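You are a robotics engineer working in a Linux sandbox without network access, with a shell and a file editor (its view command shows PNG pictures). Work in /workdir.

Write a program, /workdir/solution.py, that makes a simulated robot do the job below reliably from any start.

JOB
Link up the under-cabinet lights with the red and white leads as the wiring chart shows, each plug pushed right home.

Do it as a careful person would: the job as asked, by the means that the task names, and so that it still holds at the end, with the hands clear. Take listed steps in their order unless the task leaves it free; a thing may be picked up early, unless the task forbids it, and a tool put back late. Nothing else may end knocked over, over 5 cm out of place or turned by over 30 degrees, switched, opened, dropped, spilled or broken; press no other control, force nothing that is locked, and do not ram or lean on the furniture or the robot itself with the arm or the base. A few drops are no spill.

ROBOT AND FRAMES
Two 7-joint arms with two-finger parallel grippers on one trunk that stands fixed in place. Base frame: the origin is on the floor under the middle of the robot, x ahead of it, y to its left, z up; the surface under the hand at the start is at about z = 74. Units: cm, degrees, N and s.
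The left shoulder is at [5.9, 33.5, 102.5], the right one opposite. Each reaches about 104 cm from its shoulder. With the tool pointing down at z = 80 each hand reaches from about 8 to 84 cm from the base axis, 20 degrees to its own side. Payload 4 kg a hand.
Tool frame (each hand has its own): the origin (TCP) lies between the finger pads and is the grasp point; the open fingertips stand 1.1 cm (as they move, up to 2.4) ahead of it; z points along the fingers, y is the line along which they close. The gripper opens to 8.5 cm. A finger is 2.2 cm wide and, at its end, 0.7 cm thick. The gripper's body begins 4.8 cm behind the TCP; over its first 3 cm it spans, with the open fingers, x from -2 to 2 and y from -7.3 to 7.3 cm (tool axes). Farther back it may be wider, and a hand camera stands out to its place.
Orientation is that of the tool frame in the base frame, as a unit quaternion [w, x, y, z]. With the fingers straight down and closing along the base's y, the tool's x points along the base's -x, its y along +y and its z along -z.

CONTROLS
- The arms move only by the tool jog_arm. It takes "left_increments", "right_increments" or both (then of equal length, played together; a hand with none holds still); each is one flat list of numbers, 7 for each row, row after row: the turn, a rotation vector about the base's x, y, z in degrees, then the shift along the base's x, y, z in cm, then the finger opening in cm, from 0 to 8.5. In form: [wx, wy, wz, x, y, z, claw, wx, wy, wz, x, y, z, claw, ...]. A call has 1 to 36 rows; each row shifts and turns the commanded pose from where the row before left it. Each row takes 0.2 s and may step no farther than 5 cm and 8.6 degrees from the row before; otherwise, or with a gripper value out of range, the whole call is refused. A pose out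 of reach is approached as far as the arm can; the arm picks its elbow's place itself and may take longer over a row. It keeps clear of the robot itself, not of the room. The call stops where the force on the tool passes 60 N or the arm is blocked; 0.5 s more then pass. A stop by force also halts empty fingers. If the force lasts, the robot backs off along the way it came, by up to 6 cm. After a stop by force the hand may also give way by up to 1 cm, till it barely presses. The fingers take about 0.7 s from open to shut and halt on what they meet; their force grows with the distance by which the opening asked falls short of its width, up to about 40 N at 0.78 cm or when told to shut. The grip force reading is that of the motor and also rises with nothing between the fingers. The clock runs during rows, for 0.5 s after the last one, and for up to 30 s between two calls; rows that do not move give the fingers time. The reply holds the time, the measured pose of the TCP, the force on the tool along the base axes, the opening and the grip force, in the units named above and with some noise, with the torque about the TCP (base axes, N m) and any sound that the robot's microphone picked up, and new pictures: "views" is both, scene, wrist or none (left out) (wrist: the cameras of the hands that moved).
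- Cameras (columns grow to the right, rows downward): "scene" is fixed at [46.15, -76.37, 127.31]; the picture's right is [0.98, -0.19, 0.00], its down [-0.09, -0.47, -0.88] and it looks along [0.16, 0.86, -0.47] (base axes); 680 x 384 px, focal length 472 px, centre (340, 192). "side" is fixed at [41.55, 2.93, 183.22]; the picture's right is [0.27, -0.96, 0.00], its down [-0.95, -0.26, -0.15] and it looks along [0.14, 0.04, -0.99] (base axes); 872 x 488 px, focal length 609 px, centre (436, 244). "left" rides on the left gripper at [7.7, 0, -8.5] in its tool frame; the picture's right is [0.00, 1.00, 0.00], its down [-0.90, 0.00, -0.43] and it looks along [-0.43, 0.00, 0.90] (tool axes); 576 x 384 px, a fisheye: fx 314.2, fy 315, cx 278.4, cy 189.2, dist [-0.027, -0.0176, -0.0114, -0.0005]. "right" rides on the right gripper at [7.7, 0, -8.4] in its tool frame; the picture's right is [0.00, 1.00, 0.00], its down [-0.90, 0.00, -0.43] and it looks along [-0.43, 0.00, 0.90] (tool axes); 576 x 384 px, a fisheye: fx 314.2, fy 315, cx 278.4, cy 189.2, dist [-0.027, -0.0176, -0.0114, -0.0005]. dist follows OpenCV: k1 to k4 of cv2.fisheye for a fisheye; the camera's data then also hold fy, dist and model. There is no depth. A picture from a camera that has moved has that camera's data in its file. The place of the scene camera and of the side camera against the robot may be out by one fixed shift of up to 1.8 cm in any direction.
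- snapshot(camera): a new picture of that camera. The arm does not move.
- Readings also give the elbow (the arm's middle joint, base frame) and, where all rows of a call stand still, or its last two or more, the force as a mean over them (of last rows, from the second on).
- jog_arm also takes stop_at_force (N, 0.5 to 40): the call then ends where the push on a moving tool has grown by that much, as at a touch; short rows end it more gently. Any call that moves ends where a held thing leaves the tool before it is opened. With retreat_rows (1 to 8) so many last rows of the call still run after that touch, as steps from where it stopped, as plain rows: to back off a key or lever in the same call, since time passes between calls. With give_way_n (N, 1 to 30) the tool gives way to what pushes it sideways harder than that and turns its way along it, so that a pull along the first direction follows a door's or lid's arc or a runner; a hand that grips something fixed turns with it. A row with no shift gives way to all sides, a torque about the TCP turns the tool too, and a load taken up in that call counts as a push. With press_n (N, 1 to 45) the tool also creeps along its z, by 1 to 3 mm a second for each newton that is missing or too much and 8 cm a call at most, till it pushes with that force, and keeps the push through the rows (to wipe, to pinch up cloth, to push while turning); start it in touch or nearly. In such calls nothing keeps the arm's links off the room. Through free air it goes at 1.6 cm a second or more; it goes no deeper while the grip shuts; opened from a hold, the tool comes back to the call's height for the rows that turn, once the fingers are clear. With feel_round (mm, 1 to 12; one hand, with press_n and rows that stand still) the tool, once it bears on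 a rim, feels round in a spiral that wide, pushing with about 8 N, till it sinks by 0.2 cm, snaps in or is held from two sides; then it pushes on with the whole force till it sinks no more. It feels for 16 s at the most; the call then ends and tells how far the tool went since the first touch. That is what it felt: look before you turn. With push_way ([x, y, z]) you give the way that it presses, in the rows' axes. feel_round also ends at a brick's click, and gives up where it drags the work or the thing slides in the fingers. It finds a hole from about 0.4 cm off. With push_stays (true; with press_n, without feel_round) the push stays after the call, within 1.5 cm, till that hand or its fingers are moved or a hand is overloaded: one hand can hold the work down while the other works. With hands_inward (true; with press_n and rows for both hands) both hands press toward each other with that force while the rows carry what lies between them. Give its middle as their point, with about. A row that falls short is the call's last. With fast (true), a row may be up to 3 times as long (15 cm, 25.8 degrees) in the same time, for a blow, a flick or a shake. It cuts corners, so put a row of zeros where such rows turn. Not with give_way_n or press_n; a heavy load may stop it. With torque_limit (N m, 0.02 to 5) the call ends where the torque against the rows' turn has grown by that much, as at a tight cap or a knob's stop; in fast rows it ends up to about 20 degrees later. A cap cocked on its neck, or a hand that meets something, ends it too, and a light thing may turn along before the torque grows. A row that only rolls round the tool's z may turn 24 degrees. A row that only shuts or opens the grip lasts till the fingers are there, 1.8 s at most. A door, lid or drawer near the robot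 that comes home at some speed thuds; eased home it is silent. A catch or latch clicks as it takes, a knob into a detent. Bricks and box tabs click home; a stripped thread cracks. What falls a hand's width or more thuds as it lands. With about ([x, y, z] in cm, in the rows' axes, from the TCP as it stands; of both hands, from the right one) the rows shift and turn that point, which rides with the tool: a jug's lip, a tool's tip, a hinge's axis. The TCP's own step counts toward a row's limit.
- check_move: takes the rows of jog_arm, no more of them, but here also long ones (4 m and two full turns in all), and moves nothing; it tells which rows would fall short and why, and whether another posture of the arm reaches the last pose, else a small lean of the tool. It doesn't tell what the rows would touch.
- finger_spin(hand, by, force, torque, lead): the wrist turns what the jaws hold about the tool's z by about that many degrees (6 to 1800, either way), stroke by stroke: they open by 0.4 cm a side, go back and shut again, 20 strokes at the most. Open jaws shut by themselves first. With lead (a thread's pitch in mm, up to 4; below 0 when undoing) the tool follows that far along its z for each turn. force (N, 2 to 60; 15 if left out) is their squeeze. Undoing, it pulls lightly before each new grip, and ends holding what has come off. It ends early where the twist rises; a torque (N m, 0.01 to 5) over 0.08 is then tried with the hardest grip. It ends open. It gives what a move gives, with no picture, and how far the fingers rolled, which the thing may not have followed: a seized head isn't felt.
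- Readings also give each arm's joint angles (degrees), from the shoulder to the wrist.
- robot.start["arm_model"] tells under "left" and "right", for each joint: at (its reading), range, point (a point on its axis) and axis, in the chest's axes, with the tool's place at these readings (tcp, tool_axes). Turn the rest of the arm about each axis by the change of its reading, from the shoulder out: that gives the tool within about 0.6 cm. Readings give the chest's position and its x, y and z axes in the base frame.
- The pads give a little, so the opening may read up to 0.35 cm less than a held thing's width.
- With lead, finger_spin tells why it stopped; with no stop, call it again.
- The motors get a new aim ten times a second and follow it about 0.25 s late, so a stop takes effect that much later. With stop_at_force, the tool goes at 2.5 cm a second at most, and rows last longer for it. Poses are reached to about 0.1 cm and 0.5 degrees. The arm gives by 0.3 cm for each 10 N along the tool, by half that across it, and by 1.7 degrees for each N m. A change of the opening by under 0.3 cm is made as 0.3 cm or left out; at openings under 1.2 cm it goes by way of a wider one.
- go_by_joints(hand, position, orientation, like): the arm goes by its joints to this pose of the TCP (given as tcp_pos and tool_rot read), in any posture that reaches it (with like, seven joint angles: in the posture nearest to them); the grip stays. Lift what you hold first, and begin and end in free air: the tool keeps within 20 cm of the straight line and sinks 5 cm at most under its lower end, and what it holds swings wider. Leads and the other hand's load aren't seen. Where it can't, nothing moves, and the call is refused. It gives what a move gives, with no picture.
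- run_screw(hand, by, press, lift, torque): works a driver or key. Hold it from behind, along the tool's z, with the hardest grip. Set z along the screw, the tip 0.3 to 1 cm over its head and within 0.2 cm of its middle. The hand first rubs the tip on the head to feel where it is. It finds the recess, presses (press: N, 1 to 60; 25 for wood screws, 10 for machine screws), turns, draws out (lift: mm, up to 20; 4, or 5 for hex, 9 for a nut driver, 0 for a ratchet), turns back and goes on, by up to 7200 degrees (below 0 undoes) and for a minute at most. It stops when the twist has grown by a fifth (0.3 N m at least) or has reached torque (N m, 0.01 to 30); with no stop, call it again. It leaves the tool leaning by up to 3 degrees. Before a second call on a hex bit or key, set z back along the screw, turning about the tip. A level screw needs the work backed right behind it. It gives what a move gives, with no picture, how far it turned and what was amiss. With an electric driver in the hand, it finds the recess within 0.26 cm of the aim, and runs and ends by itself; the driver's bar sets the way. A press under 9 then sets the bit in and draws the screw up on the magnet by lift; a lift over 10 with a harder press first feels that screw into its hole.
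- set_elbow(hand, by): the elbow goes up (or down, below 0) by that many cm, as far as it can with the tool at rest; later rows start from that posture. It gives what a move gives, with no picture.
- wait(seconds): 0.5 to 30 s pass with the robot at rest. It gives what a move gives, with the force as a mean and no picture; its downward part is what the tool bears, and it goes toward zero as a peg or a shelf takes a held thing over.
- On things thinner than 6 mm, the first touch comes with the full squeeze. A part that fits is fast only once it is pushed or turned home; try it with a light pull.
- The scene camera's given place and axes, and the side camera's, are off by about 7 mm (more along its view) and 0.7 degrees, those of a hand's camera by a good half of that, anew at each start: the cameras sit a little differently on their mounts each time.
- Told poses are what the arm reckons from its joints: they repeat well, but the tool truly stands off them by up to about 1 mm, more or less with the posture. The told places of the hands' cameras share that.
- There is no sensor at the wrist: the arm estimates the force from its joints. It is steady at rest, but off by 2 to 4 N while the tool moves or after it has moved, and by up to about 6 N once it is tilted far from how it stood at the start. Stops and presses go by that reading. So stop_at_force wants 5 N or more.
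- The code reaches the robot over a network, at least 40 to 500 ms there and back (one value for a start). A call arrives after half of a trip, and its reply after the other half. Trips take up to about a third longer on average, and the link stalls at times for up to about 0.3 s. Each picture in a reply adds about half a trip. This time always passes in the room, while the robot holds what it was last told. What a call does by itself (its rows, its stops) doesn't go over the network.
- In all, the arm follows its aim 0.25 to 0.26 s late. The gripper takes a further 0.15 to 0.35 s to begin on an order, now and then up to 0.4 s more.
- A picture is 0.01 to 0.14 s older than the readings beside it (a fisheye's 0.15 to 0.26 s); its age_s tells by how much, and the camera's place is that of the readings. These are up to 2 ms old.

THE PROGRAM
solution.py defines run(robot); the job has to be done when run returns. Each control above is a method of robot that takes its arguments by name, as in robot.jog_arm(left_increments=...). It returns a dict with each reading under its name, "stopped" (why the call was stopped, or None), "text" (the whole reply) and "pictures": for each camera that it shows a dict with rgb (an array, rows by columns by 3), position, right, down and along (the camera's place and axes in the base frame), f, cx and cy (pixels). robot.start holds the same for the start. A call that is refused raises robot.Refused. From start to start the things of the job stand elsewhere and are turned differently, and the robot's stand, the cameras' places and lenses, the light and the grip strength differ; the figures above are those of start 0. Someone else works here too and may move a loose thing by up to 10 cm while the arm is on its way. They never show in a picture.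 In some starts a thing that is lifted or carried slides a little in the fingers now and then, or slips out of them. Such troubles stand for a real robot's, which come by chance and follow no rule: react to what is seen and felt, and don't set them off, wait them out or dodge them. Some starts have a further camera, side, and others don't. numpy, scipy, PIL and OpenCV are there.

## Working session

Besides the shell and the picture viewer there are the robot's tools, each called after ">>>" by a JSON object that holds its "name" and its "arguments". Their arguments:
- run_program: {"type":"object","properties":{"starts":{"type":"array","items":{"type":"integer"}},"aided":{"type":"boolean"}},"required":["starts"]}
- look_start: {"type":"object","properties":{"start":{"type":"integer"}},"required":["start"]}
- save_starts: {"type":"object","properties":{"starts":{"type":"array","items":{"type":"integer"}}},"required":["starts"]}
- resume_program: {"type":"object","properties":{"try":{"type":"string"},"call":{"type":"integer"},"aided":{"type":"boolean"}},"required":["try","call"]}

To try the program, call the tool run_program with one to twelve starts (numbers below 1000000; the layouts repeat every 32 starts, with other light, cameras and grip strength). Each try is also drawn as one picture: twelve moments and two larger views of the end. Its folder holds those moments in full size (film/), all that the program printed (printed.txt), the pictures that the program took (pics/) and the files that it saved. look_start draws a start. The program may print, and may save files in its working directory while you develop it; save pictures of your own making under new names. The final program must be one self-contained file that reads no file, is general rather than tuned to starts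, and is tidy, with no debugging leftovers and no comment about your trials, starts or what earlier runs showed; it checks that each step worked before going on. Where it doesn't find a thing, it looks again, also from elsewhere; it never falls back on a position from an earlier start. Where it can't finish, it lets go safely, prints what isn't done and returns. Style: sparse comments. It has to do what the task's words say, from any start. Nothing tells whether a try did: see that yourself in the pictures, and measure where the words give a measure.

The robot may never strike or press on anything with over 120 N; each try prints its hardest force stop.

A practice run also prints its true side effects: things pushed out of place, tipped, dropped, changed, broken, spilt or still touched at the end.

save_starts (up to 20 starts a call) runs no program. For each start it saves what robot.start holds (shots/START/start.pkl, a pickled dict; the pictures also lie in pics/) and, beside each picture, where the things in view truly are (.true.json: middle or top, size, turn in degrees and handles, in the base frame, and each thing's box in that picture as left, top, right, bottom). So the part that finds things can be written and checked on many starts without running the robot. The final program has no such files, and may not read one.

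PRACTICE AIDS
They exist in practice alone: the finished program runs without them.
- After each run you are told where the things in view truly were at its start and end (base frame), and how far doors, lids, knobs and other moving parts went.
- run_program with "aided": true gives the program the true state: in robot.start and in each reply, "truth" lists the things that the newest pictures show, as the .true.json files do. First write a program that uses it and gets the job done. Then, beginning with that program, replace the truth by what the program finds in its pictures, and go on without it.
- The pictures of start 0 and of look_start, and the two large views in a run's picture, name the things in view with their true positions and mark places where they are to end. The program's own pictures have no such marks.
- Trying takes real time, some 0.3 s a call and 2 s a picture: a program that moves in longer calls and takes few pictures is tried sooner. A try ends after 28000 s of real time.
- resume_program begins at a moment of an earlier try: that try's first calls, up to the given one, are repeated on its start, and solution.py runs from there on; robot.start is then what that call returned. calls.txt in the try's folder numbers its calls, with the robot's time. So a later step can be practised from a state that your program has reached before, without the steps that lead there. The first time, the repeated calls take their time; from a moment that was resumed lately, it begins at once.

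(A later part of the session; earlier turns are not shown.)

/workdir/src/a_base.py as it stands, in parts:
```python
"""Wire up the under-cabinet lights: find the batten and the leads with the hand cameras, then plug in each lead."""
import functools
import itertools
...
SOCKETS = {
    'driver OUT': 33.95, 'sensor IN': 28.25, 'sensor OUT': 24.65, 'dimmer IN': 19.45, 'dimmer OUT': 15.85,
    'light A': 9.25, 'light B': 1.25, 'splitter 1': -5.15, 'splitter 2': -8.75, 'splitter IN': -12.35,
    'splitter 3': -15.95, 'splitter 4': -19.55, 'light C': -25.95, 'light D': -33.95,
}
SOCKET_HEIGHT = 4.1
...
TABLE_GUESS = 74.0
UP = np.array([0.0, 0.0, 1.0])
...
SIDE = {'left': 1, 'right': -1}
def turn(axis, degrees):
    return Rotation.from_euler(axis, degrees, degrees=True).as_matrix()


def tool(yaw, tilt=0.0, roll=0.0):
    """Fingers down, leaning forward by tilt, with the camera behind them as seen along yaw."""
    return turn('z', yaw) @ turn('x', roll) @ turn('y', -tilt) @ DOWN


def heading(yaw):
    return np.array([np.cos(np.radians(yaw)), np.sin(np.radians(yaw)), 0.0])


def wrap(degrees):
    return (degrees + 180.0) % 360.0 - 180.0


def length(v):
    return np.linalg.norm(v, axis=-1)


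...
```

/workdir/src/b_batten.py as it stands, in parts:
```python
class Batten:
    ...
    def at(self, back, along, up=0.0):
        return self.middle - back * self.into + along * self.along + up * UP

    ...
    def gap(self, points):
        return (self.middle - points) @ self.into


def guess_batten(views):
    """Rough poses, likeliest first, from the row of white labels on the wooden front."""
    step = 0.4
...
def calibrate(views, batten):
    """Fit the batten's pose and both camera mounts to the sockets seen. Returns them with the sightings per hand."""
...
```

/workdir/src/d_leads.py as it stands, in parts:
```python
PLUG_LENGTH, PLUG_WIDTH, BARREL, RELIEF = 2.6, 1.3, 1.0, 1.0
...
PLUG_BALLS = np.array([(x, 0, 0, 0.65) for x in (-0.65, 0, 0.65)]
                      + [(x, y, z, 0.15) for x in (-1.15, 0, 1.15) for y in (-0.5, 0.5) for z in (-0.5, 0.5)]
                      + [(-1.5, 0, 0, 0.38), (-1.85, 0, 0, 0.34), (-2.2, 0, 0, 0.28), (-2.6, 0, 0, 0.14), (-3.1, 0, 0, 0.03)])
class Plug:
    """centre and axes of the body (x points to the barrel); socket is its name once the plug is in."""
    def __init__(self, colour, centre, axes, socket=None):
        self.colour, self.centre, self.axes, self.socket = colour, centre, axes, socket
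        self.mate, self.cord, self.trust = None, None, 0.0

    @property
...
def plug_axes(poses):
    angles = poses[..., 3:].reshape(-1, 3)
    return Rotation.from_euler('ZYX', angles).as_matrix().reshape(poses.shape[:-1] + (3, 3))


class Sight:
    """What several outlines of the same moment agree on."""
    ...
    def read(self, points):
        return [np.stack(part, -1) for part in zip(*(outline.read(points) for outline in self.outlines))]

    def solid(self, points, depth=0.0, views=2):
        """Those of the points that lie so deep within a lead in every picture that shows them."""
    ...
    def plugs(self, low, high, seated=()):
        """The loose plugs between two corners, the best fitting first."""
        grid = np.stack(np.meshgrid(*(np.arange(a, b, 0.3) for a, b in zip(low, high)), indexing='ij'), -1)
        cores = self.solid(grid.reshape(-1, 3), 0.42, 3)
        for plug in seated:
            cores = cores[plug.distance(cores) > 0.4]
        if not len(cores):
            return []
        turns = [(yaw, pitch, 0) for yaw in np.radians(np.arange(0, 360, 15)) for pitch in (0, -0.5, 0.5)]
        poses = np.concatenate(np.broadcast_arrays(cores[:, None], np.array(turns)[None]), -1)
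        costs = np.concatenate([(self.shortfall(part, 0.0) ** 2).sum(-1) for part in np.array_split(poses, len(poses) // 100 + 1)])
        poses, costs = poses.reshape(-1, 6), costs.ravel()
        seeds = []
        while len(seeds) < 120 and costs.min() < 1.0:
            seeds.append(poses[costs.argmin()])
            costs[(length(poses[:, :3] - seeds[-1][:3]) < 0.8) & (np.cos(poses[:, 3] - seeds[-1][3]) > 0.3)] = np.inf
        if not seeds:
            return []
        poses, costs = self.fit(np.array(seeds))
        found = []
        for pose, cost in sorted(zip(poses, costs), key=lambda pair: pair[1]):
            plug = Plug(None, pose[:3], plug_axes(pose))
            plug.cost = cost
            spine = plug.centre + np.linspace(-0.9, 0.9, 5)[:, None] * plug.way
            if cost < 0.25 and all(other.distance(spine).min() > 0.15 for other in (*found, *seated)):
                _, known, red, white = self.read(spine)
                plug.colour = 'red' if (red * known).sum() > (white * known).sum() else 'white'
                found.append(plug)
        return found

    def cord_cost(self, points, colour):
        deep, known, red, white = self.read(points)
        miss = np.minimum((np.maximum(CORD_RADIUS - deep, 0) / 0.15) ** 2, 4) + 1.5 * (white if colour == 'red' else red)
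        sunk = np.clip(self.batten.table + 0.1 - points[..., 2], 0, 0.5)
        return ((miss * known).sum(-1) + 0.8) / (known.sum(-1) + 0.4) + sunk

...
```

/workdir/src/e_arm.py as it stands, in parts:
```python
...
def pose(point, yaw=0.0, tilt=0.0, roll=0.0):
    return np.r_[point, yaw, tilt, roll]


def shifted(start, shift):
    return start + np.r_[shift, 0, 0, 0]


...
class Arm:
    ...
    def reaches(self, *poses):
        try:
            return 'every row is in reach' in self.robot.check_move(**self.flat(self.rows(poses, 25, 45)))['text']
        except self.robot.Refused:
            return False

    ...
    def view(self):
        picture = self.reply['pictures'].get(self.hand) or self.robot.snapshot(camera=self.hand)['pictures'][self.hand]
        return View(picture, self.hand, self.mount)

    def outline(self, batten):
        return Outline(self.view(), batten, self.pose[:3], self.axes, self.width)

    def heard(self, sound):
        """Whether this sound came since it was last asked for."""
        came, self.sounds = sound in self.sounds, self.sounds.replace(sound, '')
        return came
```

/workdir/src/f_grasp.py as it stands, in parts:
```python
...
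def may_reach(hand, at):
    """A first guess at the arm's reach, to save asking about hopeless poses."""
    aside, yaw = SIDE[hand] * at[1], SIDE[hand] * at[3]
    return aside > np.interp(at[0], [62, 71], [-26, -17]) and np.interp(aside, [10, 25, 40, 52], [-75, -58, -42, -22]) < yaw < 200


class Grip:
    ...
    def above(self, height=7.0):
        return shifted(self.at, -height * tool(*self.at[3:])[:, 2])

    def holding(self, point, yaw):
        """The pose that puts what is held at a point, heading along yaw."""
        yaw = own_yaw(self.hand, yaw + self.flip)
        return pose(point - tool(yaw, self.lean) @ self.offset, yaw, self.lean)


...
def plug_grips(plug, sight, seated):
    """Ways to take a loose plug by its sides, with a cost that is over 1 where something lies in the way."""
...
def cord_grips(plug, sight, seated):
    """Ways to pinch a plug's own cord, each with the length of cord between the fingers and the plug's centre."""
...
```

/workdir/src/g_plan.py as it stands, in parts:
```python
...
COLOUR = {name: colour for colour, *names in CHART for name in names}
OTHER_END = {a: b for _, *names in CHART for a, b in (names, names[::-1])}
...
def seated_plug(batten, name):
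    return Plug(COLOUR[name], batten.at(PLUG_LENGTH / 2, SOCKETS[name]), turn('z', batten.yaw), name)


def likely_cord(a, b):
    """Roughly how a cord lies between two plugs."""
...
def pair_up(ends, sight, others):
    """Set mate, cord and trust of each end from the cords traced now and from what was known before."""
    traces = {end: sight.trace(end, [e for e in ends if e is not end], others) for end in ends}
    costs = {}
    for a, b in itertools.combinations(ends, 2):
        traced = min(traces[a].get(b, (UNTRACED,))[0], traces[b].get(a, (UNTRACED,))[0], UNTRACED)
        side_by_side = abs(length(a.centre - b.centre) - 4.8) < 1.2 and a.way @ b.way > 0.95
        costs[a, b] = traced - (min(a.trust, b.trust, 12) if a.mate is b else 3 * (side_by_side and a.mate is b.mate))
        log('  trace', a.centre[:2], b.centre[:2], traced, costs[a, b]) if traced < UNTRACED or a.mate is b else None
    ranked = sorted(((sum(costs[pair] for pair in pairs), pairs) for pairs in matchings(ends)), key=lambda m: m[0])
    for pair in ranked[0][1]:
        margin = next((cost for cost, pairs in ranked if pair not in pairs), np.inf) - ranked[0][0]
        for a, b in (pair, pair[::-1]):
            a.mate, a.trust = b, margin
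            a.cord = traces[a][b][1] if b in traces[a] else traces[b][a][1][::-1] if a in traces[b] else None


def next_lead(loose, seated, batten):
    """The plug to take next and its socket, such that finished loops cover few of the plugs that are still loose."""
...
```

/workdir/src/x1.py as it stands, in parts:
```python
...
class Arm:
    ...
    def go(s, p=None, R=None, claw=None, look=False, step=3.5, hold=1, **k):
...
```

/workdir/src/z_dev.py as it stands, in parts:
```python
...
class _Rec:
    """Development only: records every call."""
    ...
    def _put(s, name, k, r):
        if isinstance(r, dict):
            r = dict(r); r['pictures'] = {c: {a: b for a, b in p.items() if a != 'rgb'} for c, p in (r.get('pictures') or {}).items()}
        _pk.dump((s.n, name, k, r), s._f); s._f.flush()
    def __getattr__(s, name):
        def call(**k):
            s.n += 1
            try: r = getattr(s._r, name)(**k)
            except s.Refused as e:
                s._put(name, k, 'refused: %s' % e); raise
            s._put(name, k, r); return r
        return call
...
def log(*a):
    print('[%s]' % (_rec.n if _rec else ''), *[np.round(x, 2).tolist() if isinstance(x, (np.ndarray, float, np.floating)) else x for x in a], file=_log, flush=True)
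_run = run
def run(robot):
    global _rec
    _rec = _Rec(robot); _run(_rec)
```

View /workdir/v/a.png

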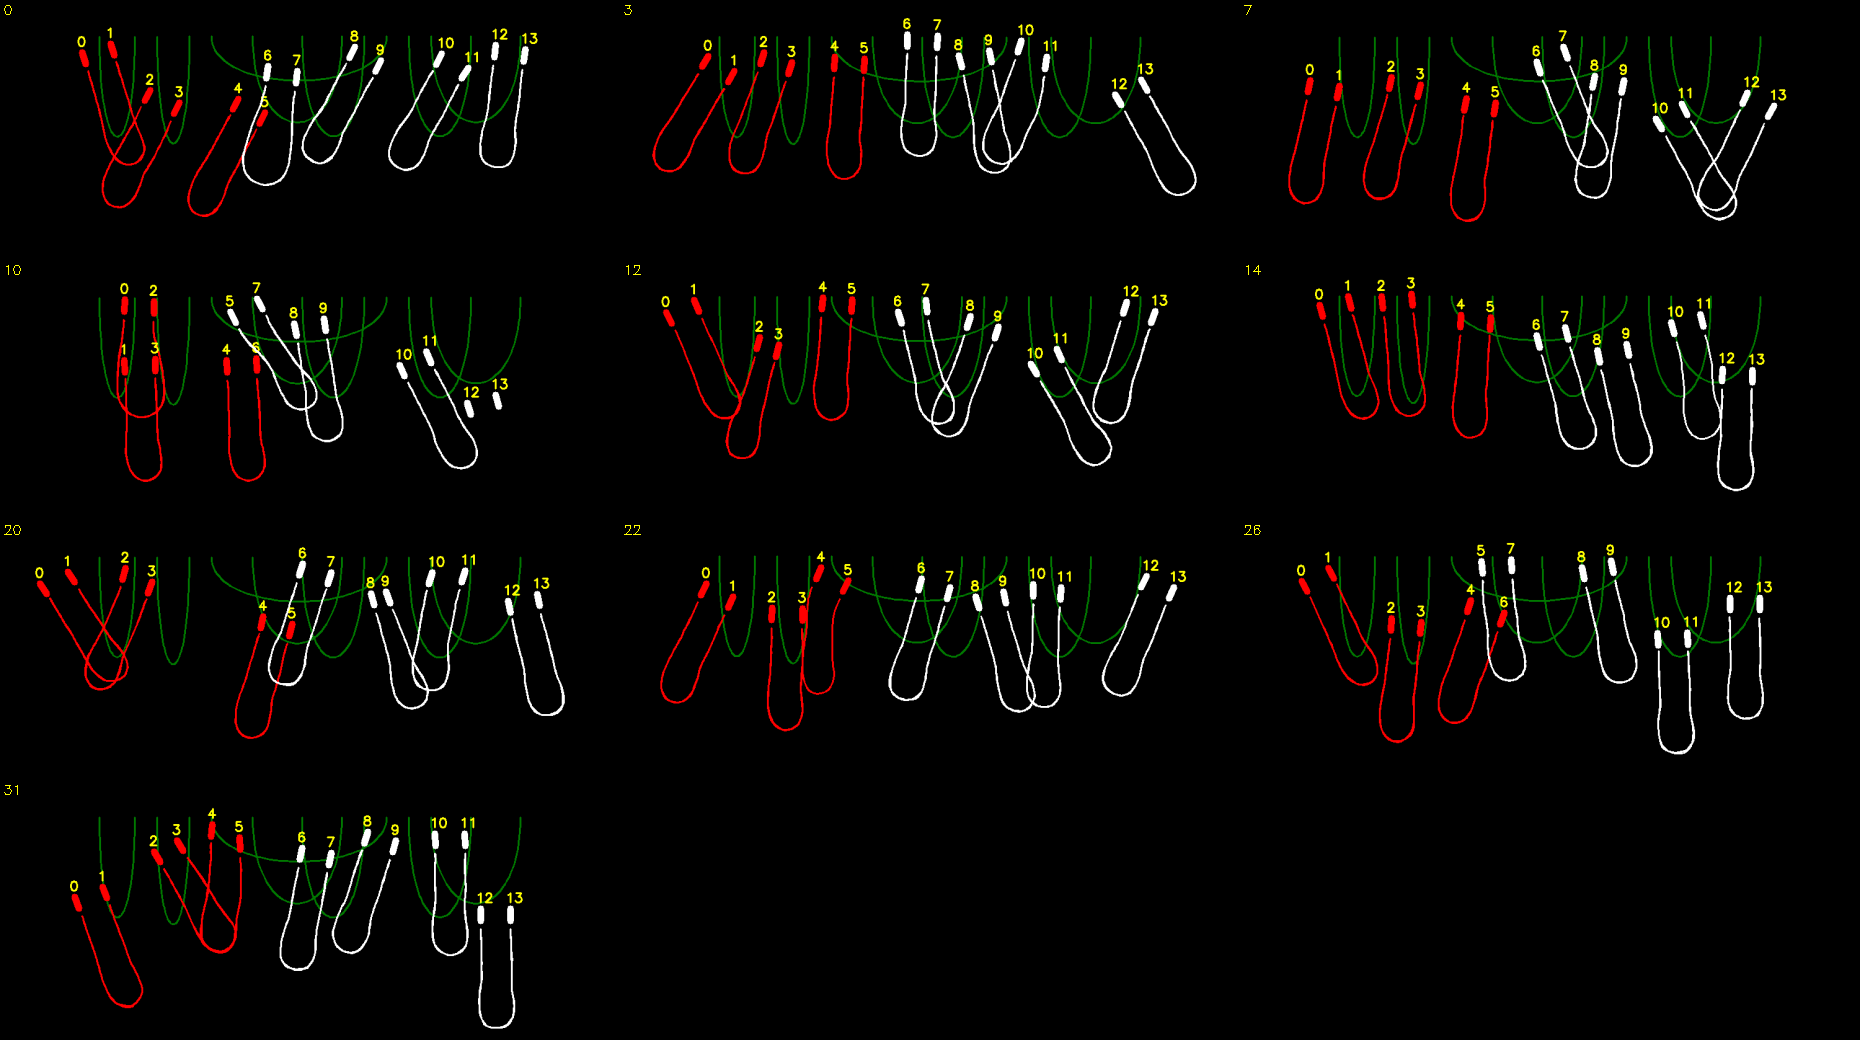

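```bash
cd /workdir && cat > src/h_job.py <<'E'


# Camera stations for a survey: distance before the batten, height over the table, tilt.
STATIONS = ((30.0, 26.0, -8.0), (20.0, 25.0, -8.0), (10.0, 23.0, -6.0))


class Job:
    def __init__(self, robot):
        self.arms = {hand: Arm(robot, hand) for hand in SIDE}
        self.batten, self.sight, self.table = None, None, TABLE_GUESS
        self.loose, self.seated = [], {}
        self.surveys, self.attempts = 0, collections.Counter()

    # Getting about

    def route(self, arm, goal):
        safe = self.table + 11.0
        up = [shifted(p, (safe - p[2]) * UP) if p[2] < safe - 0.5 else None for p in (arm.aim, goal)]
        return [p for p in (*up, goal) if p is not None]

    def travel(self, arm, goal, **how):
        return arm.go(*self.route(arm, goal), **how)

    def park(self, arm):
        if not arm.parked:
            self.travel(arm, pose([50, 45 * SIDE[arm.hand], self.table + 21]))
            arm.parked = True

    def use(self, hand):
        self.park(self.arms['left' if hand == 'right' else 'right'])
        return self.arms[hand]

    # Looking

    def find_batten(self):
        for x, y, z in ((55, 22, 22), (50, 30, 28), (58, 16, 25)):
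            views = []
            for hand, arm in self.arms.items():
                self.travel(arm, pose([x, y * SIDE[hand], self.table + z]), claw=OPEN, look=True)
                views.append(arm.view())
            guesses = guess_batten(views)
            views = [view for hand in SIDE for view in self.socket_views(hand, guesses[0])] if guesses else []
            for guess in guesses:
                batten, mounts, counts = calibrate(views, guess)
                log('batten', batten.middle, batten.yaw, counts)
                if min(counts.values()) >= 18:
                    self.batten, self.table = batten, batten.table
                    for hand, arm in self.arms.items():
                        arm.mount = mounts[hand]
                    return True
        return False

    def socket_views(self, hand, batten):
        arm, side = self.use(hand), SIDE[hand]
        for back, aside, up, yaw, tilt, roll in ((7, 0, 4, 0, 15, 0), (9, 0, 7, 35, 15, 0), (9, 0, 7, -20, 15, 0),
                                                 (4, 0, 8, 0, -5, 0), (9, 0, 7, 0, 30, 0), (9, -3, 8, 0, 15, 20),
                                                 (9, 3, 8, 0, 15, -20)):
            arm.go(pose(batten.at(back, 2 + 18 * side + aside, up), batten.yaw + side * yaw, tilt, roll), look=True)
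            yield arm.view()

    def look(self, stations):
        """Take a picture from each station: distance before the batten, along it, height over the table, tilt."""
        poses = []
        for back, along, height, tilt in stations:
            camera = self.batten.at(back, along, height - SOCKET_HEIGHT)
            poses.append(pose(camera - tool(self.batten.yaw, tilt) @ [7.7, 0, -8.5], self.batten.yaw, tilt))
        main = 'left' if np.mean([p[1] for p in poses]) > 0 else 'right'
        outlines = []
        for hand in sorted(SIDE, key=lambda hand: hand == main):
            own = [p for p in poses if (SIDE[main] * p[1] > -14) == (hand == main)]
            if own and length(own[0][:2] - self.arms[hand].aim[:2]) > length(own[-1][:2] - self.arms[hand].aim[:2]):
                own.reverse()
            for goal in own:
                self.travel(self.use(hand), goal, claw=OPEN, step=4.9, look=True)
                outlines.append(self.arms[hand].outline(self.batten))
        self.sight = Sight(outlines, self.batten)
        log('SIGHT', len(outlines), snapshot(self))

    def survey(self, low, high):
        """Look over a stretch of the table, from other places each time, and note the plugs on it."""
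        self.surveys += 1
        spots = np.linspace(low - 11, high + 11, max(int((high - low + 22) / 5.0) + 1, 8))
        limits = np.array([-56, 56]) - self.batten.middle[1]
        stations = itertools.islice(itertools.cycle(STATIONS), self.surveys % 3, None)
        self.look([(back, along, *rest) for along, (back, *rest) in zip(np.clip(spots, *limits), stations)])
        self.note(self.batten.at(32, low - 5), self.batten.at(0.5, high + 5))

    def survey_all(self):
        self.survey(-44, 44)

    def inspect(self, plug):
        """Look closely at one plug; whether it was found again."""
        gap, along = self.batten.gap(plug.centre), self.batten.offset(plug.centre)
        stations = []
        for back, aside in ((2, -13), (12, -3), (3, 0), (-4, 5), (2, 13)):
            back = max(back, 8.5 - gap)
            stations.append((gap + back, along + aside, 22, max(np.degrees(np.arctan2(back, 22)) - 15, -15)))
        self.look(stations)
        self.note(self.batten.at(gap + 5, along - 6), self.batten.at(max(gap - 6, 0.5), along + 6))
        return plug in self.loose and plug.fresh

    def note(self, corner, opposite):
        """Bring the list of loose plugs up to date with those now seen between two corners."""
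        low, high = np.minimum(corner, opposite), np.maximum(corner, opposite)
        low[2], high[2] = self.table + 0.65, self.table + 6.5
        found = self.sight.plugs(low, high, self.seated.values())
        old = self.loose
        gone = [not len(self.sight.solid(plug.centre[None], 0.3, 0)) for plug in old]
        costs = np.full((len(old), len(found)), 1e3)
        for (i, was), (j, now) in itertools.product(enumerate(old), enumerate(found)):
            moved = (length(was.centre - now.centre) + length(was.tail - now.tail)) / 2
            if was.colour == now.colour and (gone[i] or moved < 3):
                costs[i, j] = np.sqrt(moved + 0.5)
        matches = {i: j for i, j in zip(*linear_sum_assignment(costs)) if costs[i, j] < 1e3}
        self.loose = [plug for j, plug in enumerate(found) if j not in matches.values()]
        for i, plug in enumerate(old):
            plug.fresh = i in matches
            if plug.fresh:
                plug.put(found[matches[i]].centre, found[matches[i]].axes)
            if plug.fresh or not gone[i]:
                self.loose.append(plug)
        log('found', [(p.colour[0], *np.round([*p.centre[:2], p.centre[2] - self.table, p.yaw, p.cost], 2).tolist()) for p in sorted(found, key=lambda p: -p.centre[1])], 'gone', sum(gone), 'loose', len(self.loose))

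    def waiting(self):
        """The plugs that are in while the other end of their lead is not."""
        return [plug for name, plug in self.seated.items() if OTHER_END[name] not in self.seated]

    def tally(self):
        return collections.Counter(p.colour for p in (*self.loose, *self.seated.values())) == collections.Counter(COLOUR.values())

    def pair(self, colour):
        ends = [plug for plug in self.loose + self.waiting() if plug.colour == colour]
        pair_up(ends, self.sight, self.loose)
        log('pairs', [(*np.round(p.centre[:2], 1).tolist(), ends.index(p.mate) if p.mate in ends else None, round(float(min(p.trust, 99)))) for p in ends])

    def take_stock(self):
        for _ in range(2):
            self.survey_all()
            if self.tally():
                break
        for colour in ('red', 'white'):
            self.pair(colour)

    def follow(self, colour):
        """Look over all unfinished leads of a colour and trace their cords."""
        ends = [plug for plug in self.loose + self.waiting() if plug.colour == colour]
        alongs = [self.batten.offset(plug.centre) for plug in ends]
        self.survey(min(alongs), max(alongs))
        if self.tally():
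            self.pair(colour)
        else:
            self.take_stock()

    # Handling

    def take(self, grip, plug=None):
        """Come down and shut. With a plug: only if it still lies there, and whether it is held squarely."""
        arm = self.use(grip.hand)
        log('TAKE', grip.hand, grip.at, 'open', grip.opening, 'cost', grip.cost, 'lean', grip.lean, 'flip', grip.flip)
        if not self.travel(arm, grip.above(), claw=grip.opening, look=True):
            return False
        if plug is not None and not Sight([arm.outline(self.batten)], self.batten).shows(plug):
            log('not there')
            return False
        arm.go(grip.above(5.5), still=0)
        arm.go(grip.at, step=0.5, still=1, stop_at_force=10)
        if length(arm.pose[:3] - grip.at[:3]) < 0.3:
            arm.go(claw=SHUT, still=5, loaded=True)
            if plug is None or self.holds(arm):
                return True
            arm.go(claw=grip.opening, still=3, loaded=True)
        arm.go(grip.above(), step=2)
        return False

    def holds(self, arm):
        return abs(arm.width - PLUG_WIDTH) < 0.22

    def let_go(self, arm, opening=2.3):
        arm.go(claw=opening, still=4, loaded=True)
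        arm.go(shifted(arm.aim, 2 * UP), step=1, still=0, loaded=True)
        arm.go(shifted(arm.aim, 5 * UP), step=2.5, still=2)

    def carry(self, grip, start, goal):
        """The way over the plugs that are in and over their cords."""
        height = self.table + 9.0 + min(0.12 * length(goal[:2] - start[:2]), 3.0) - grip.offset[2] + 2.2
        back = max(6 - self.batten.gap(start[:3]), 0) * self.batten.into
        return [shifted(start, 1.5 * UP - back), shifted(start, (height - start[2]) * UP - back), shifted(goal, (height - goal[2]) * UP)]

    def before(self, grip, name, back):
        return grip.holding(self.batten.at(PLUG_LENGTH / 2 + back, SOCKETS[name]), self.batten.yaw)

    def short_of_home(self, arm, grip):
        return self.batten.gap(arm.pose[:3] + arm.axes @ grip.offset) - PLUG_LENGTH / 2

    def push_home(self, arm, grip, name, shift):
        arm.heard('snap')
        for force in (30, 40):
            arm.go(shifted(self.before(grip, name, -0.07 * force), shift), step=0.15, still=2, loaded=True, stop_at_force=force)
            log('pushed', force, self.short_of_home(arm, grip))
            if arm.heard('snap'):
                return True
        return False

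    def insert(self, grip, name):
        arm = self.arms[grip.hand]
        ready = self.before(grip, name, 1.8)
        way = self.carry(grip, arm.aim, ready)
        arm.go(*way[:2], step=1.5, look=True)
        arm.go(way[2], step=2)
        if not self.holds(arm):
            return False
        arm.go(ready, step=0.5, look=True, stop_at_force=12)
        for up in (0.0, 0.3, -0.3):
            if not self.holds(arm):
                return False
            arm.go(shifted(self.before(grip, name, 1.4), up * UP), step=0.3, still=2)
            arm.go(shifted(self.before(grip, name, -0.5), up * UP), step=0.15, still=2, loaded=True, stop_at_force=9)
            log('touch', name, up, self.short_of_home(arm, grip))
            if arm.heard('snap') or self.short_of_home(arm, grip) < 0.85:
                return self.push_home(arm, grip, name, up * UP) or self.short_of_home(arm, grip) < 0.12
        return False

    def free_spots(self, plug, wish):
        """Places on the table for a plug, the best first: clear of other things and near the wished one."""
        backs, alongs = np.meshgrid(np.arange(7, 25.1, 1.5), np.arange(-42, 42.1, 1.5))
        spots = self.batten.at(backs.reshape(-1, 1), alongs.reshape(-1, 1), PLUG_WIDTH / 2 - SOCKET_HEIGHT)
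        things = [other.centre + np.linspace(-2, 2, 5)[:, None] * other.way for other in self.loose if other is not plug]
        things += [other.cord for other in self.loose if other.cord is not None and plug not in (other, other.mate)]
        for name, other in self.seated.items():
            end = self.seated.get(OTHER_END[name])
            things.append(likely_cord(other, end) if end else other.tail - np.arange(14)[:, None] * other.way)
        room = cKDTree(np.concatenate(things + [[self.batten.middle]])[:, :2]).query(spots[:, :2])[0]
        costs = 0.12 * length(spots - wish) + np.maximum(5 - room, 0) ** 2 / 4 + 9 * (np.abs(spots[:, 1]) > 48)
        if plug.mate is not None:
            costs += np.maximum(length(spots - plug.mate.centre) - 26, 0)
        return spots[np.argsort(costs)]

    def put_down(self, grip, plug, wish):
        arm = self.arms[grip.hand]
        if self.batten.gap(arm.pose[:3]) < 8 and arm.pose[2] < self.table + 8:
            arm.go(shifted(arm.aim, -1.5 * self.batten.into), step=0.3, loaded=True)
        for spot in self.free_spots(plug, wish)[:60:3] if self.holds(arm) else ():
            goal = grip.holding(spot, self.batten.yaw)
            way = self.carry(grip, arm.aim, goal)
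            if may_reach(arm.hand, goal) and arm.reaches(*way, goal):
                log('PUT', spot)
                arm.go(*way, shifted(goal, 2.5 * UP), step=2)
                arm.go(goal, step=0.4, stop_at_force=6)
                break
        held = arm.pose[:3] + arm.axes @ grip.offset
        if self.holds(arm):
            plug.put(held, turn('z', arm.pose[3] - grip.flip), sure=True)
        self.let_go(arm, 3.0)

    def drag(self, plug):
        """Pull a plug that can't be taken into the clear by its own cord."""
        self.follow(plug.colour)
        if plug not in self.loose or plug.cord is None:
            return
        spots = self.free_spots(plug, plug.centre - 5 * heading(plug.yaw))
        shifts = (spots - plug.centre) * [1, 1, 0]
        fitting = (length(shifts) > 3.5) & (-shifts @ heading(plug.yaw) > 0.45 * length(shifts))
        shift = shifts[fitting][0] if fitting.any() else -4 * heading(plug.yaw)
        for grip, trail in cord_grips(plug, self.sight, self.seated.values())[:12]:
            end = plug.centre + shift * (1 + trail / length(shift))
            goal = grip.holding(np.r_[end[:2], self.table + 0.8], np.degrees(np.arctan2(-shift[1], -shift[0])))
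            goal[3] = grip.at[3] + np.clip(wrap(goal[3] - grip.at[3]), -30, 30)
            back = shifted(grip.at, 0.8 * UP - 2.5 * heading(grip.at[3] - grip.flip))
            arm = self.use(grip.hand)
            if arm.reaches(*self.route(arm, grip.above()), grip.at, back, goal):
                log('DRAG', plug.centre, shift, trail)
                if self.take(grip):
                    arm.go(shifted(grip.at, 0.6 * UP), back, shifted(goal, 2 * UP), goal, step=0.5, stop_at_force=12)
                    self.let_go(arm, 2.0)
                    plug.put(plug.centre + shift, plug.axes, sure=True)
                return

    def first_in_reach(self, grips, beyond):
        """The best of these grips for which the arm can do the taking and the moves that follow."""
        asked = set()
        hands = sorted(SIDE, key=lambda hand: min((g.cost for g in grips if g.hand == hand), default=9) + 0.2 * self.arms[hand].parked)
        for hand in hands:
            for grip in grips:
                kind = (hand, round(grip.at[3]), grip.lean)
                if grip.hand == hand and kind not in asked and sum(k[0] == hand for k in asked) < 12:
                    asked.add(kind)
                    arm = self.use(hand)
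                    if arm.reaches(*self.route(arm, grip.above()), grip.at, *beyond(grip)):
                        return grip
        return None

    def connect(self, plug, name):
        """One go at getting a plug into a socket; where that can't be done at once, move it to a better place."""
        self.attempts[name] += 1
        grips = plug_grips(plug, self.sight, self.seated.values())
        log('CONNECT', name, plug.centre, plug.yaw, np.degrees(plug.way[2]), 'best', grips[0].cost if grips else None)
        grips = [grip for grip in grips if grip.cost < 0.7 + 0.5 * self.attempts[name]]
        direct = [grip for grip in grips if not grip.flip and may_reach(grip.hand, self.before(grip, name, 0))]
        to_socket = lambda grip: [*self.carry(grip, grip.at, self.before(grip, name, 1.8)), self.before(grip, name, -2.2)]
        grip = self.first_in_reach(direct, to_socket)
        if grip is not None:
            if self.take(grip, plug):
                if self.insert(grip, name):
                    self.let_go(self.arms[grip.hand])
                    home = seated_plug(self.batten, name)
                    self.loose.remove(plug)
                    plug.put(home.centre, home.axes, sure=True)
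                    plug.socket, self.seated[name] = name, plug
                    log('SEATED', name)
                else:
                    self.put_down(grip, plug, self.batten.at(12, SOCKETS[name], -SOCKET_HEIGHT))
            return
        grip = self.first_in_reach(grips, lambda grip: [])
        if grip is None:
            self.drag(plug)
        elif self.take(grip, plug):
            wish = self.batten.at(14, SOCKETS[name], -SOCKET_HEIGHT)
            wish[1] = SIDE[grip.hand] * max(SIDE[grip.hand] * wish[1], -6)
            self.put_down(grip, plug, wish)

    def step(self):
        waiting = self.waiting()
        if waiting:
            self.follow(waiting[0].colour)
            plug, name = waiting[0].mate, OTHER_END[waiting[0].socket]
        else:
            plug, name = next_lead(self.loose, self.seated, self.batten)
        if plug in self.loose and self.inspect(plug):
            self.connect(plug, name)
        else:
            self.take_stock()

    def work(self):
        self.take_stock()
        for _ in range(30):
            if len(self.seated) == len(SOCKETS):
                break
            self.step()
        self.look([(8, along, 20, -6) for along in np.arange(-40, 41, 8)])


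def run(robot):
    job = Job(robot)
    if job.find_batten():
        job.work()
    for arm in job.arms.values():
        job.park(arm)
    missing = [name for name in SOCKETS if name not in job.seated]
    print('Not done: no plug in ' + ', '.join(missing) if missing else 'All seven leads are plugged in.')
E
python - <<'E'
import re
def sub(f,a,b,n=1):
    s=open(f).read(); assert a in s,(f,a); open(f,'w').write(s.replace(a,b) if n==0 else s.replace(a,b,n))
sub('src/a_base.py','import functools','import collections\nimport functools')
sub('src/b_batten.py','''        return (self.middle - points) @ self.into
''','''        return (self.middle - points) @ self.into

    def offset(self, points):
        return (points - self.middle) @ self.along
''')
sub('src/d_leads.py','''        self.mate, self.cord, self.trust = None, None, 0.0
''','''        self.mate, self.cord, self.trust, self.fresh = None, None, 0.0, True

    def put(self, centre, axes, sure=False):
        """A new place; unless the robot took it there, a long move casts doubt on which plug this is."""
        moved = length(centre - self.centre)
        self.centre, self.axes = centre, axes
        if moved > 1.5:
            self.cord, self.trust = None, self.trust if sure else min(self.trust, 6.0)
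''')
sub('src/d_leads.py','''            plug = Plug(None, pose[:3], plug_axes(pose))
''','''            if pose[2] < self.batten.table + 0.88 and abs(pose[4]) < 0.12:
                pose[2], pose[4:] = self.batten.table + PLUG_WIDTH / 2, 0
            plug = Plug(None, pose[:3], plug_axes(pose))
''')
sub('src/d_leads.py','''    def cord_cost(''','''    def shows(self, plug):
        deep, known, _, _ = self.read(plug.centre + PLUG_BALLS[:3, :3] @ plug.axes.T)
        return not (known & (deep < 0.33)).any()

    def cord_cost(''')
sub('src/g_plan.py','''    traces = {end:''','''    if len(ends) % 2:
        ends = ends + [Plug(None, np.zeros(3), np.eye(3))]
    traces = {end:''')
s=open('src/z_dev.py').read()
s=s.replace("_run = run","""def snapshot(job):
    import copy
    _pk.dump((_rec.n, [(o.view.told[0], o.view.hand) for o in job.sight.outlines], np.r_[job.batten.middle, job.batten.yaw], {h: a.mount for h, a in job.arms.items()},
              [(p.colour, p.centre, p.axes, p.socket) for p in (*job.loose, *job.seated.values())]), _sf); _sf.flush()
    return ''
_sf = open('sights.pkl', 'wb')
_run = run""").replace("""print('[%s]' % (_rec.n if _rec else ''),""","""print('[%s %.0f]' % (_rec.n, _rec.t),""").replace("s.n = 0\n","s.n = 0; s.t = 0\n").replace("            s._put(name, k, r); return r","            s._put(name, k, r); s.t = r.get('time', s.t); return r")
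s=s.replace("_rec = _Rec(robot); _run(_rec)","""_rec = _Rec(robot)
    try: _run(_rec)
    except Exception:
        import traceback; log(traceback.format_exc()); print(traceback.format_exc()[-600:])""")
open('src/z_dev.py','w').write(s)
E
mkdir -p old && mv src/x1.py src/x2.py old/ 
cat > build.sh <<'E'
#!/bin/bash
# build.sh dev | final
cd /workdir
if [ "$1" = final ]; then cat src/[a-h]_*.py | grep -v '^ *log(' | grep -v '^ *plug.cost = cost' > solution.py; else cat src/[a-h]_*.py $2 src/z_dev.py > solution.py; fi
python -m py_compile solution.py && wc -l solution.py
E
chmod +x build.sh; ./build.sh dev
```

```text
1114 solution.py
```

>>> {"name": "run_program", "arguments": {"starts": [0,3,7,10]}}

```text
start 0: the program ran to its end; ended at 1871 s after 781 calls; force stops 0; side effects: none; picture: runs/008_start0/film.png
truly, at the start (base frame, cm): link lead middle [55.8, 36.6, 74.2]; barrel plug middle [65.6, 42.0, 74.6], turned -73.0 degrees; barrel plug middle [66.9, 37.4, 74.6], turned -73.0 degrees; link lead middle [48.8, 34.3, 74.4]; barrel plug middle [59.6, 31.7, 74.7], turned -118.0 degrees; barrel plug middle [57.5, 27.1, 74.6], turned -113.0 degrees; link lead middle [47.3, 20.5, 74.2]; barrel plug middle [58.1, 17.6, 74.6], turned -118.0 degrees; barrel plug middle [55.9, 13.3, 74.6], turned -118.0 degrees; link lead middle [52.2, 12.1, 74.3]; barrel plug middle [63.2, 12.5, 74.6], turned -99.0 degrees; barrel plug middle [62.5, 7.7, 74.6], turned -99.0 degrees; link lead middle [55.7, 1.9, 74.2]; barrel plug middle [66.5, -1.2, 74.6], turned -118.0 degrees; barrel plug middle [64.3, -5.4, 74.6], turned -118.0 degrees; link lead middle [54.6, -12.1, 74.2]
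truly, at the end (base frame, cm): link lead middle [60.6, 36.4, 76.1]; barrel plug middle [71.4, 39.5, 78.1], turned -90.0 degrees; barrel plug middle [71.4, 33.8, 78.1], turned -90.0 degrees; link lead middle [60.6, 27.9, 76.1]; barrel plug middle [71.3, 30.2, 78.1], turned -90.0 degrees; barrel plug middle [71.4, 25.0, 78.1], turned -90.0 degrees; link lead middle [63.7, 7.3, 77.0]; barrel plug middle [71.4, 21.4, 78.1], turned -89.0 degrees; barrel plug middle [71.4, -6.8, 78.1], turned -90.0 degrees; link lead middle [61.0, 7.7, 76.0]; barrel plug middle [71.4, 14.8, 78.1], turned -89.0 degrees; barrel plug middle [71.4, 0.4, 78.1], turned -90.0 degrees; link lead middle [60.8, 2.2, 75.9]; barrel plug middle [71.4, 6.8, 78.1], turned -90.0 degrees; barrel plug middle [71.4, -3.2, 78.1], turned -90.0 degrees; link lead middle [60.8, -15.2, 76.0]
All seven leads are plugged in.

start 3: the program ran to its end; ended at 1262 s after 543 calls; force stops 0; side effects: none; picture: runs/008_start3/film.png
truly, at the start (base frame, cm): link lead middle [54.5, 40.2, 74.2]; barrel plug middle [65.2, 36.8, 74.6], turned -120.0 degrees; barrel plug middle [62.7, 32.6, 74.6], turned -120.0 degrees; link lead middle [54.5, 28.9, 74.2]; barrel plug middle [65.6, 27.6, 74.6], turned -109.0 degrees; barrel plug middle [64.0, 23.1, 74.6], turned -109.0 degrees; link lead middle [53.8, 14.2, 74.2]; barrel plug middle [64.9, 15.9, 74.6], turned -94.0 degrees; barrel plug middle [64.6, 11.1, 74.6], turned -94.0 degrees; link lead middle [57.5, 2.2, 74.2]; barrel plug middle [68.5, 4.2, 74.6], turned -92.0 degrees; barrel plug middle [68.4, -0.6, 74.6], turned -92.0 degrees; link lead middle [54.7, -8.9, 74.4]; barrel plug middle [65.1, -4.4, 74.6], turned -78.0 degrees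; barrel plug middle [65.9, -9.2, 74.7], turned -79.0 degrees; link lead middle [55.9, -12.6, 74.2]
truly, at the end (base frame, cm): link lead middle [60.6, 31.4, 76.1]; barrel plug middle [71.4, 34.5, 78.1], turned -90.0 degrees; barrel plug middle [71.4, 28.8, 78.1], turned -90.0 degrees; link lead middle [60.6, 22.3, 76.1]; barrel plug middle [71.4, 25.2, 78.1], turned -90.0 degrees; barrel plug middle [71.4, 20.0, 78.1], turned -90.0 degrees; link lead middle [63.7, 2.3, 76.8]; barrel plug middle [71.4, 16.4, 78.1], turned -89.0 degrees; barrel plug middle [71.4, -11.8, 78.1], turned -90.0 degrees; link lead middle [61.0, 2.7, 76.2]; barrel plug middle [71.4, 9.8, 78.1], turned -90.0 degrees; barrel plug middle [71.4, -4.6, 78.1], turned -90.0 degrees; link lead middle [60.8, -3.4, 75.9]; barrel plug middle [71.4, 1.8, 78.1], turned -90.0 degrees; barrel plug middle [71.4, -8.2, 78.1], turned -90.0 degrees; link lead middle [60.8, -20.5, 76.0]
All seven leads are plugged in.

start 7: the program ran to its end; ended at 1029 s after 442 calls; force stops 0; side effects: none; picture: runs/008_start7/film.png
truly, at the start (base frame, cm): link lead middle [49.9, 34.2, 74.2]; barrel plug middle [61.2, 34.5, 74.6], turned -101.0 degrees; barrel plug middle [60.2, 29.8, 74.6], turned -101.0 degrees; link lead middle [50.5, 21.9, 74.2]; barrel plug middle [61.7, 21.3, 74.6], turned -105.0 degrees; barrel plug middle [60.4, 16.7, 74.6], turned -105.0 degrees; link lead middle [47.1, 8.4, 74.2]; barrel plug middle [58.2, 9.3, 74.6], turned -98.0 degrees; barrel plug middle [57.6, 4.5, 74.6], turned -98.0 degrees; link lead middle [55.2, -8.9, 74.3]; barrel plug middle [64.2, -2.5, 74.6], turned -69.0 degrees; barrel plug middle [66.5, -6.9, 74.6], turned -69.0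 degrees; link lead middle [50.7, -12.1, 74.3]; barrel plug middle [61.9, -11.4, 74.7], turned -98.0 degrees; barrel plug middle [61.1, -16.2, 74.6], turned -99.0 degrees; link lead middle [46.7, -29.3, 74.3]
truly, at the end (base frame, cm): link lead middle [60.6, 26.4, 76.1]; barrel plug middle [71.4, 29.5, 78.1], turned -90.0 degrees; barrel plug middle [71.4, 23.8, 78.1], turned -90.0 degrees; link lead middle [60.6, 17.9, 76.1]; barrel plug middle [71.4, 20.2, 78.1], turned -90.0 degrees; barrel plug middle [71.4, 15.0, 78.1], turned -90.0 degrees; link lead middle [63.6, -2.6, 76.9]; barrel plug middle [71.4, 11.4, 78.1], turned -89.0 degrees; barrel plug middle [71.3, -16.7, 78.2], turned -92.0 degrees; link lead middle [68.0, -9.1, 79.8]; barrel plug middle [71.3, 4.7, 78.1], turned -87.0 degrees; barrel plug middle [71.3, -9.7, 78.1], turned -87.0 degrees; link lead middle [60.8, -8.0, 75.9]; barrel plug middle [71.3, -3.2, 78.1], turned -90.0 degrees; barrel plug middle [71.4, -13.2, 78.1], turned -90.0 degrees; link lead middle [60.7, -25.5, 76.1]
All seven leads are plugged in.

start 10: the program ran to its end; ended at 1290 s after 527 calls; force stops 0; side effects: none; picture: runs/008_start10/film.png
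truly, at the start (base frame, cm): link lead middle [47.2, 27.6, 74.2]; barrel plug middle [58.0, 30.4, 74.6], turned -88.0 degrees; barrel plug middle [58.2, 25.6, 74.6], turned -88.0 degrees; link lead middle [56.9, 28.0, 74.4]; barrel plug middle [67.8, 30.5, 74.6], turned -93.0 degrees; barrel plug middle [67.5, 25.7, 74.6], turned -93.0 degrees; link lead middle [47.2, 11.0, 74.2]; barrel plug middle [58.0, 14.0, 74.6], turned -87.0 degrees; barrel plug middle [58.2, 9.2, 74.6], turned -87.0 degrees; link lead middle [57.8, 5.0, 74.4]; barrel plug middle [65.9, 13.0, 74.6], turned -63.0 degrees; barrel plug middle [68.1, 8.7, 74.6], turned -63.0 degrees; link lead middle [53.5, -1.2, 74.2]; barrel plug middle [63.9, 2.9, 74.6], turned -81.0 degrees; barrel plug middle [64.7, -1.9, 74.6], turned -81.0 degrees; link lead middle [48.6, -21.4, 74.2]
truly, at the end (base frame, cm): link lead middle [60.6, 22.6, 76.2]; barrel plug middle [71.4, 25.2, 78.1], turned -90.0 degrees; barrel plug middle [71.3, 20.0, 78.1], turned -90.0 degrees; link lead middle [61.0, 30.0, 76.1]; barrel plug middle [71.4, 34.5, 78.1], turned -90.0 degrees; barrel plug middle [71.4, 28.8, 78.1], turned -90.0 degrees; link lead middle [63.7, 2.3, 77.0]; barrel plug middle [71.4, 16.4, 78.1], turned -90.0 degrees; barrel plug middle [71.4, -11.8, 78.1], turned -90.0 degrees; link lead middle [61.1, 2.0, 76.2]; barrel plug middle [71.3, 9.8, 78.2], turned -90.0 degrees; barrel plug middle [71.4, -4.6, 78.1], turned -90.0 degrees; link lead middle [60.8, -3.1, 76.0]; barrel plug middle [71.4, 1.8, 78.1], turned -90.0 degrees; barrel plug middle [71.4, -8.2, 78.1], turned -90.0 degrees; link lead middle [60.8, -20.5, 76.0]
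All seven leads are plugged in.
```

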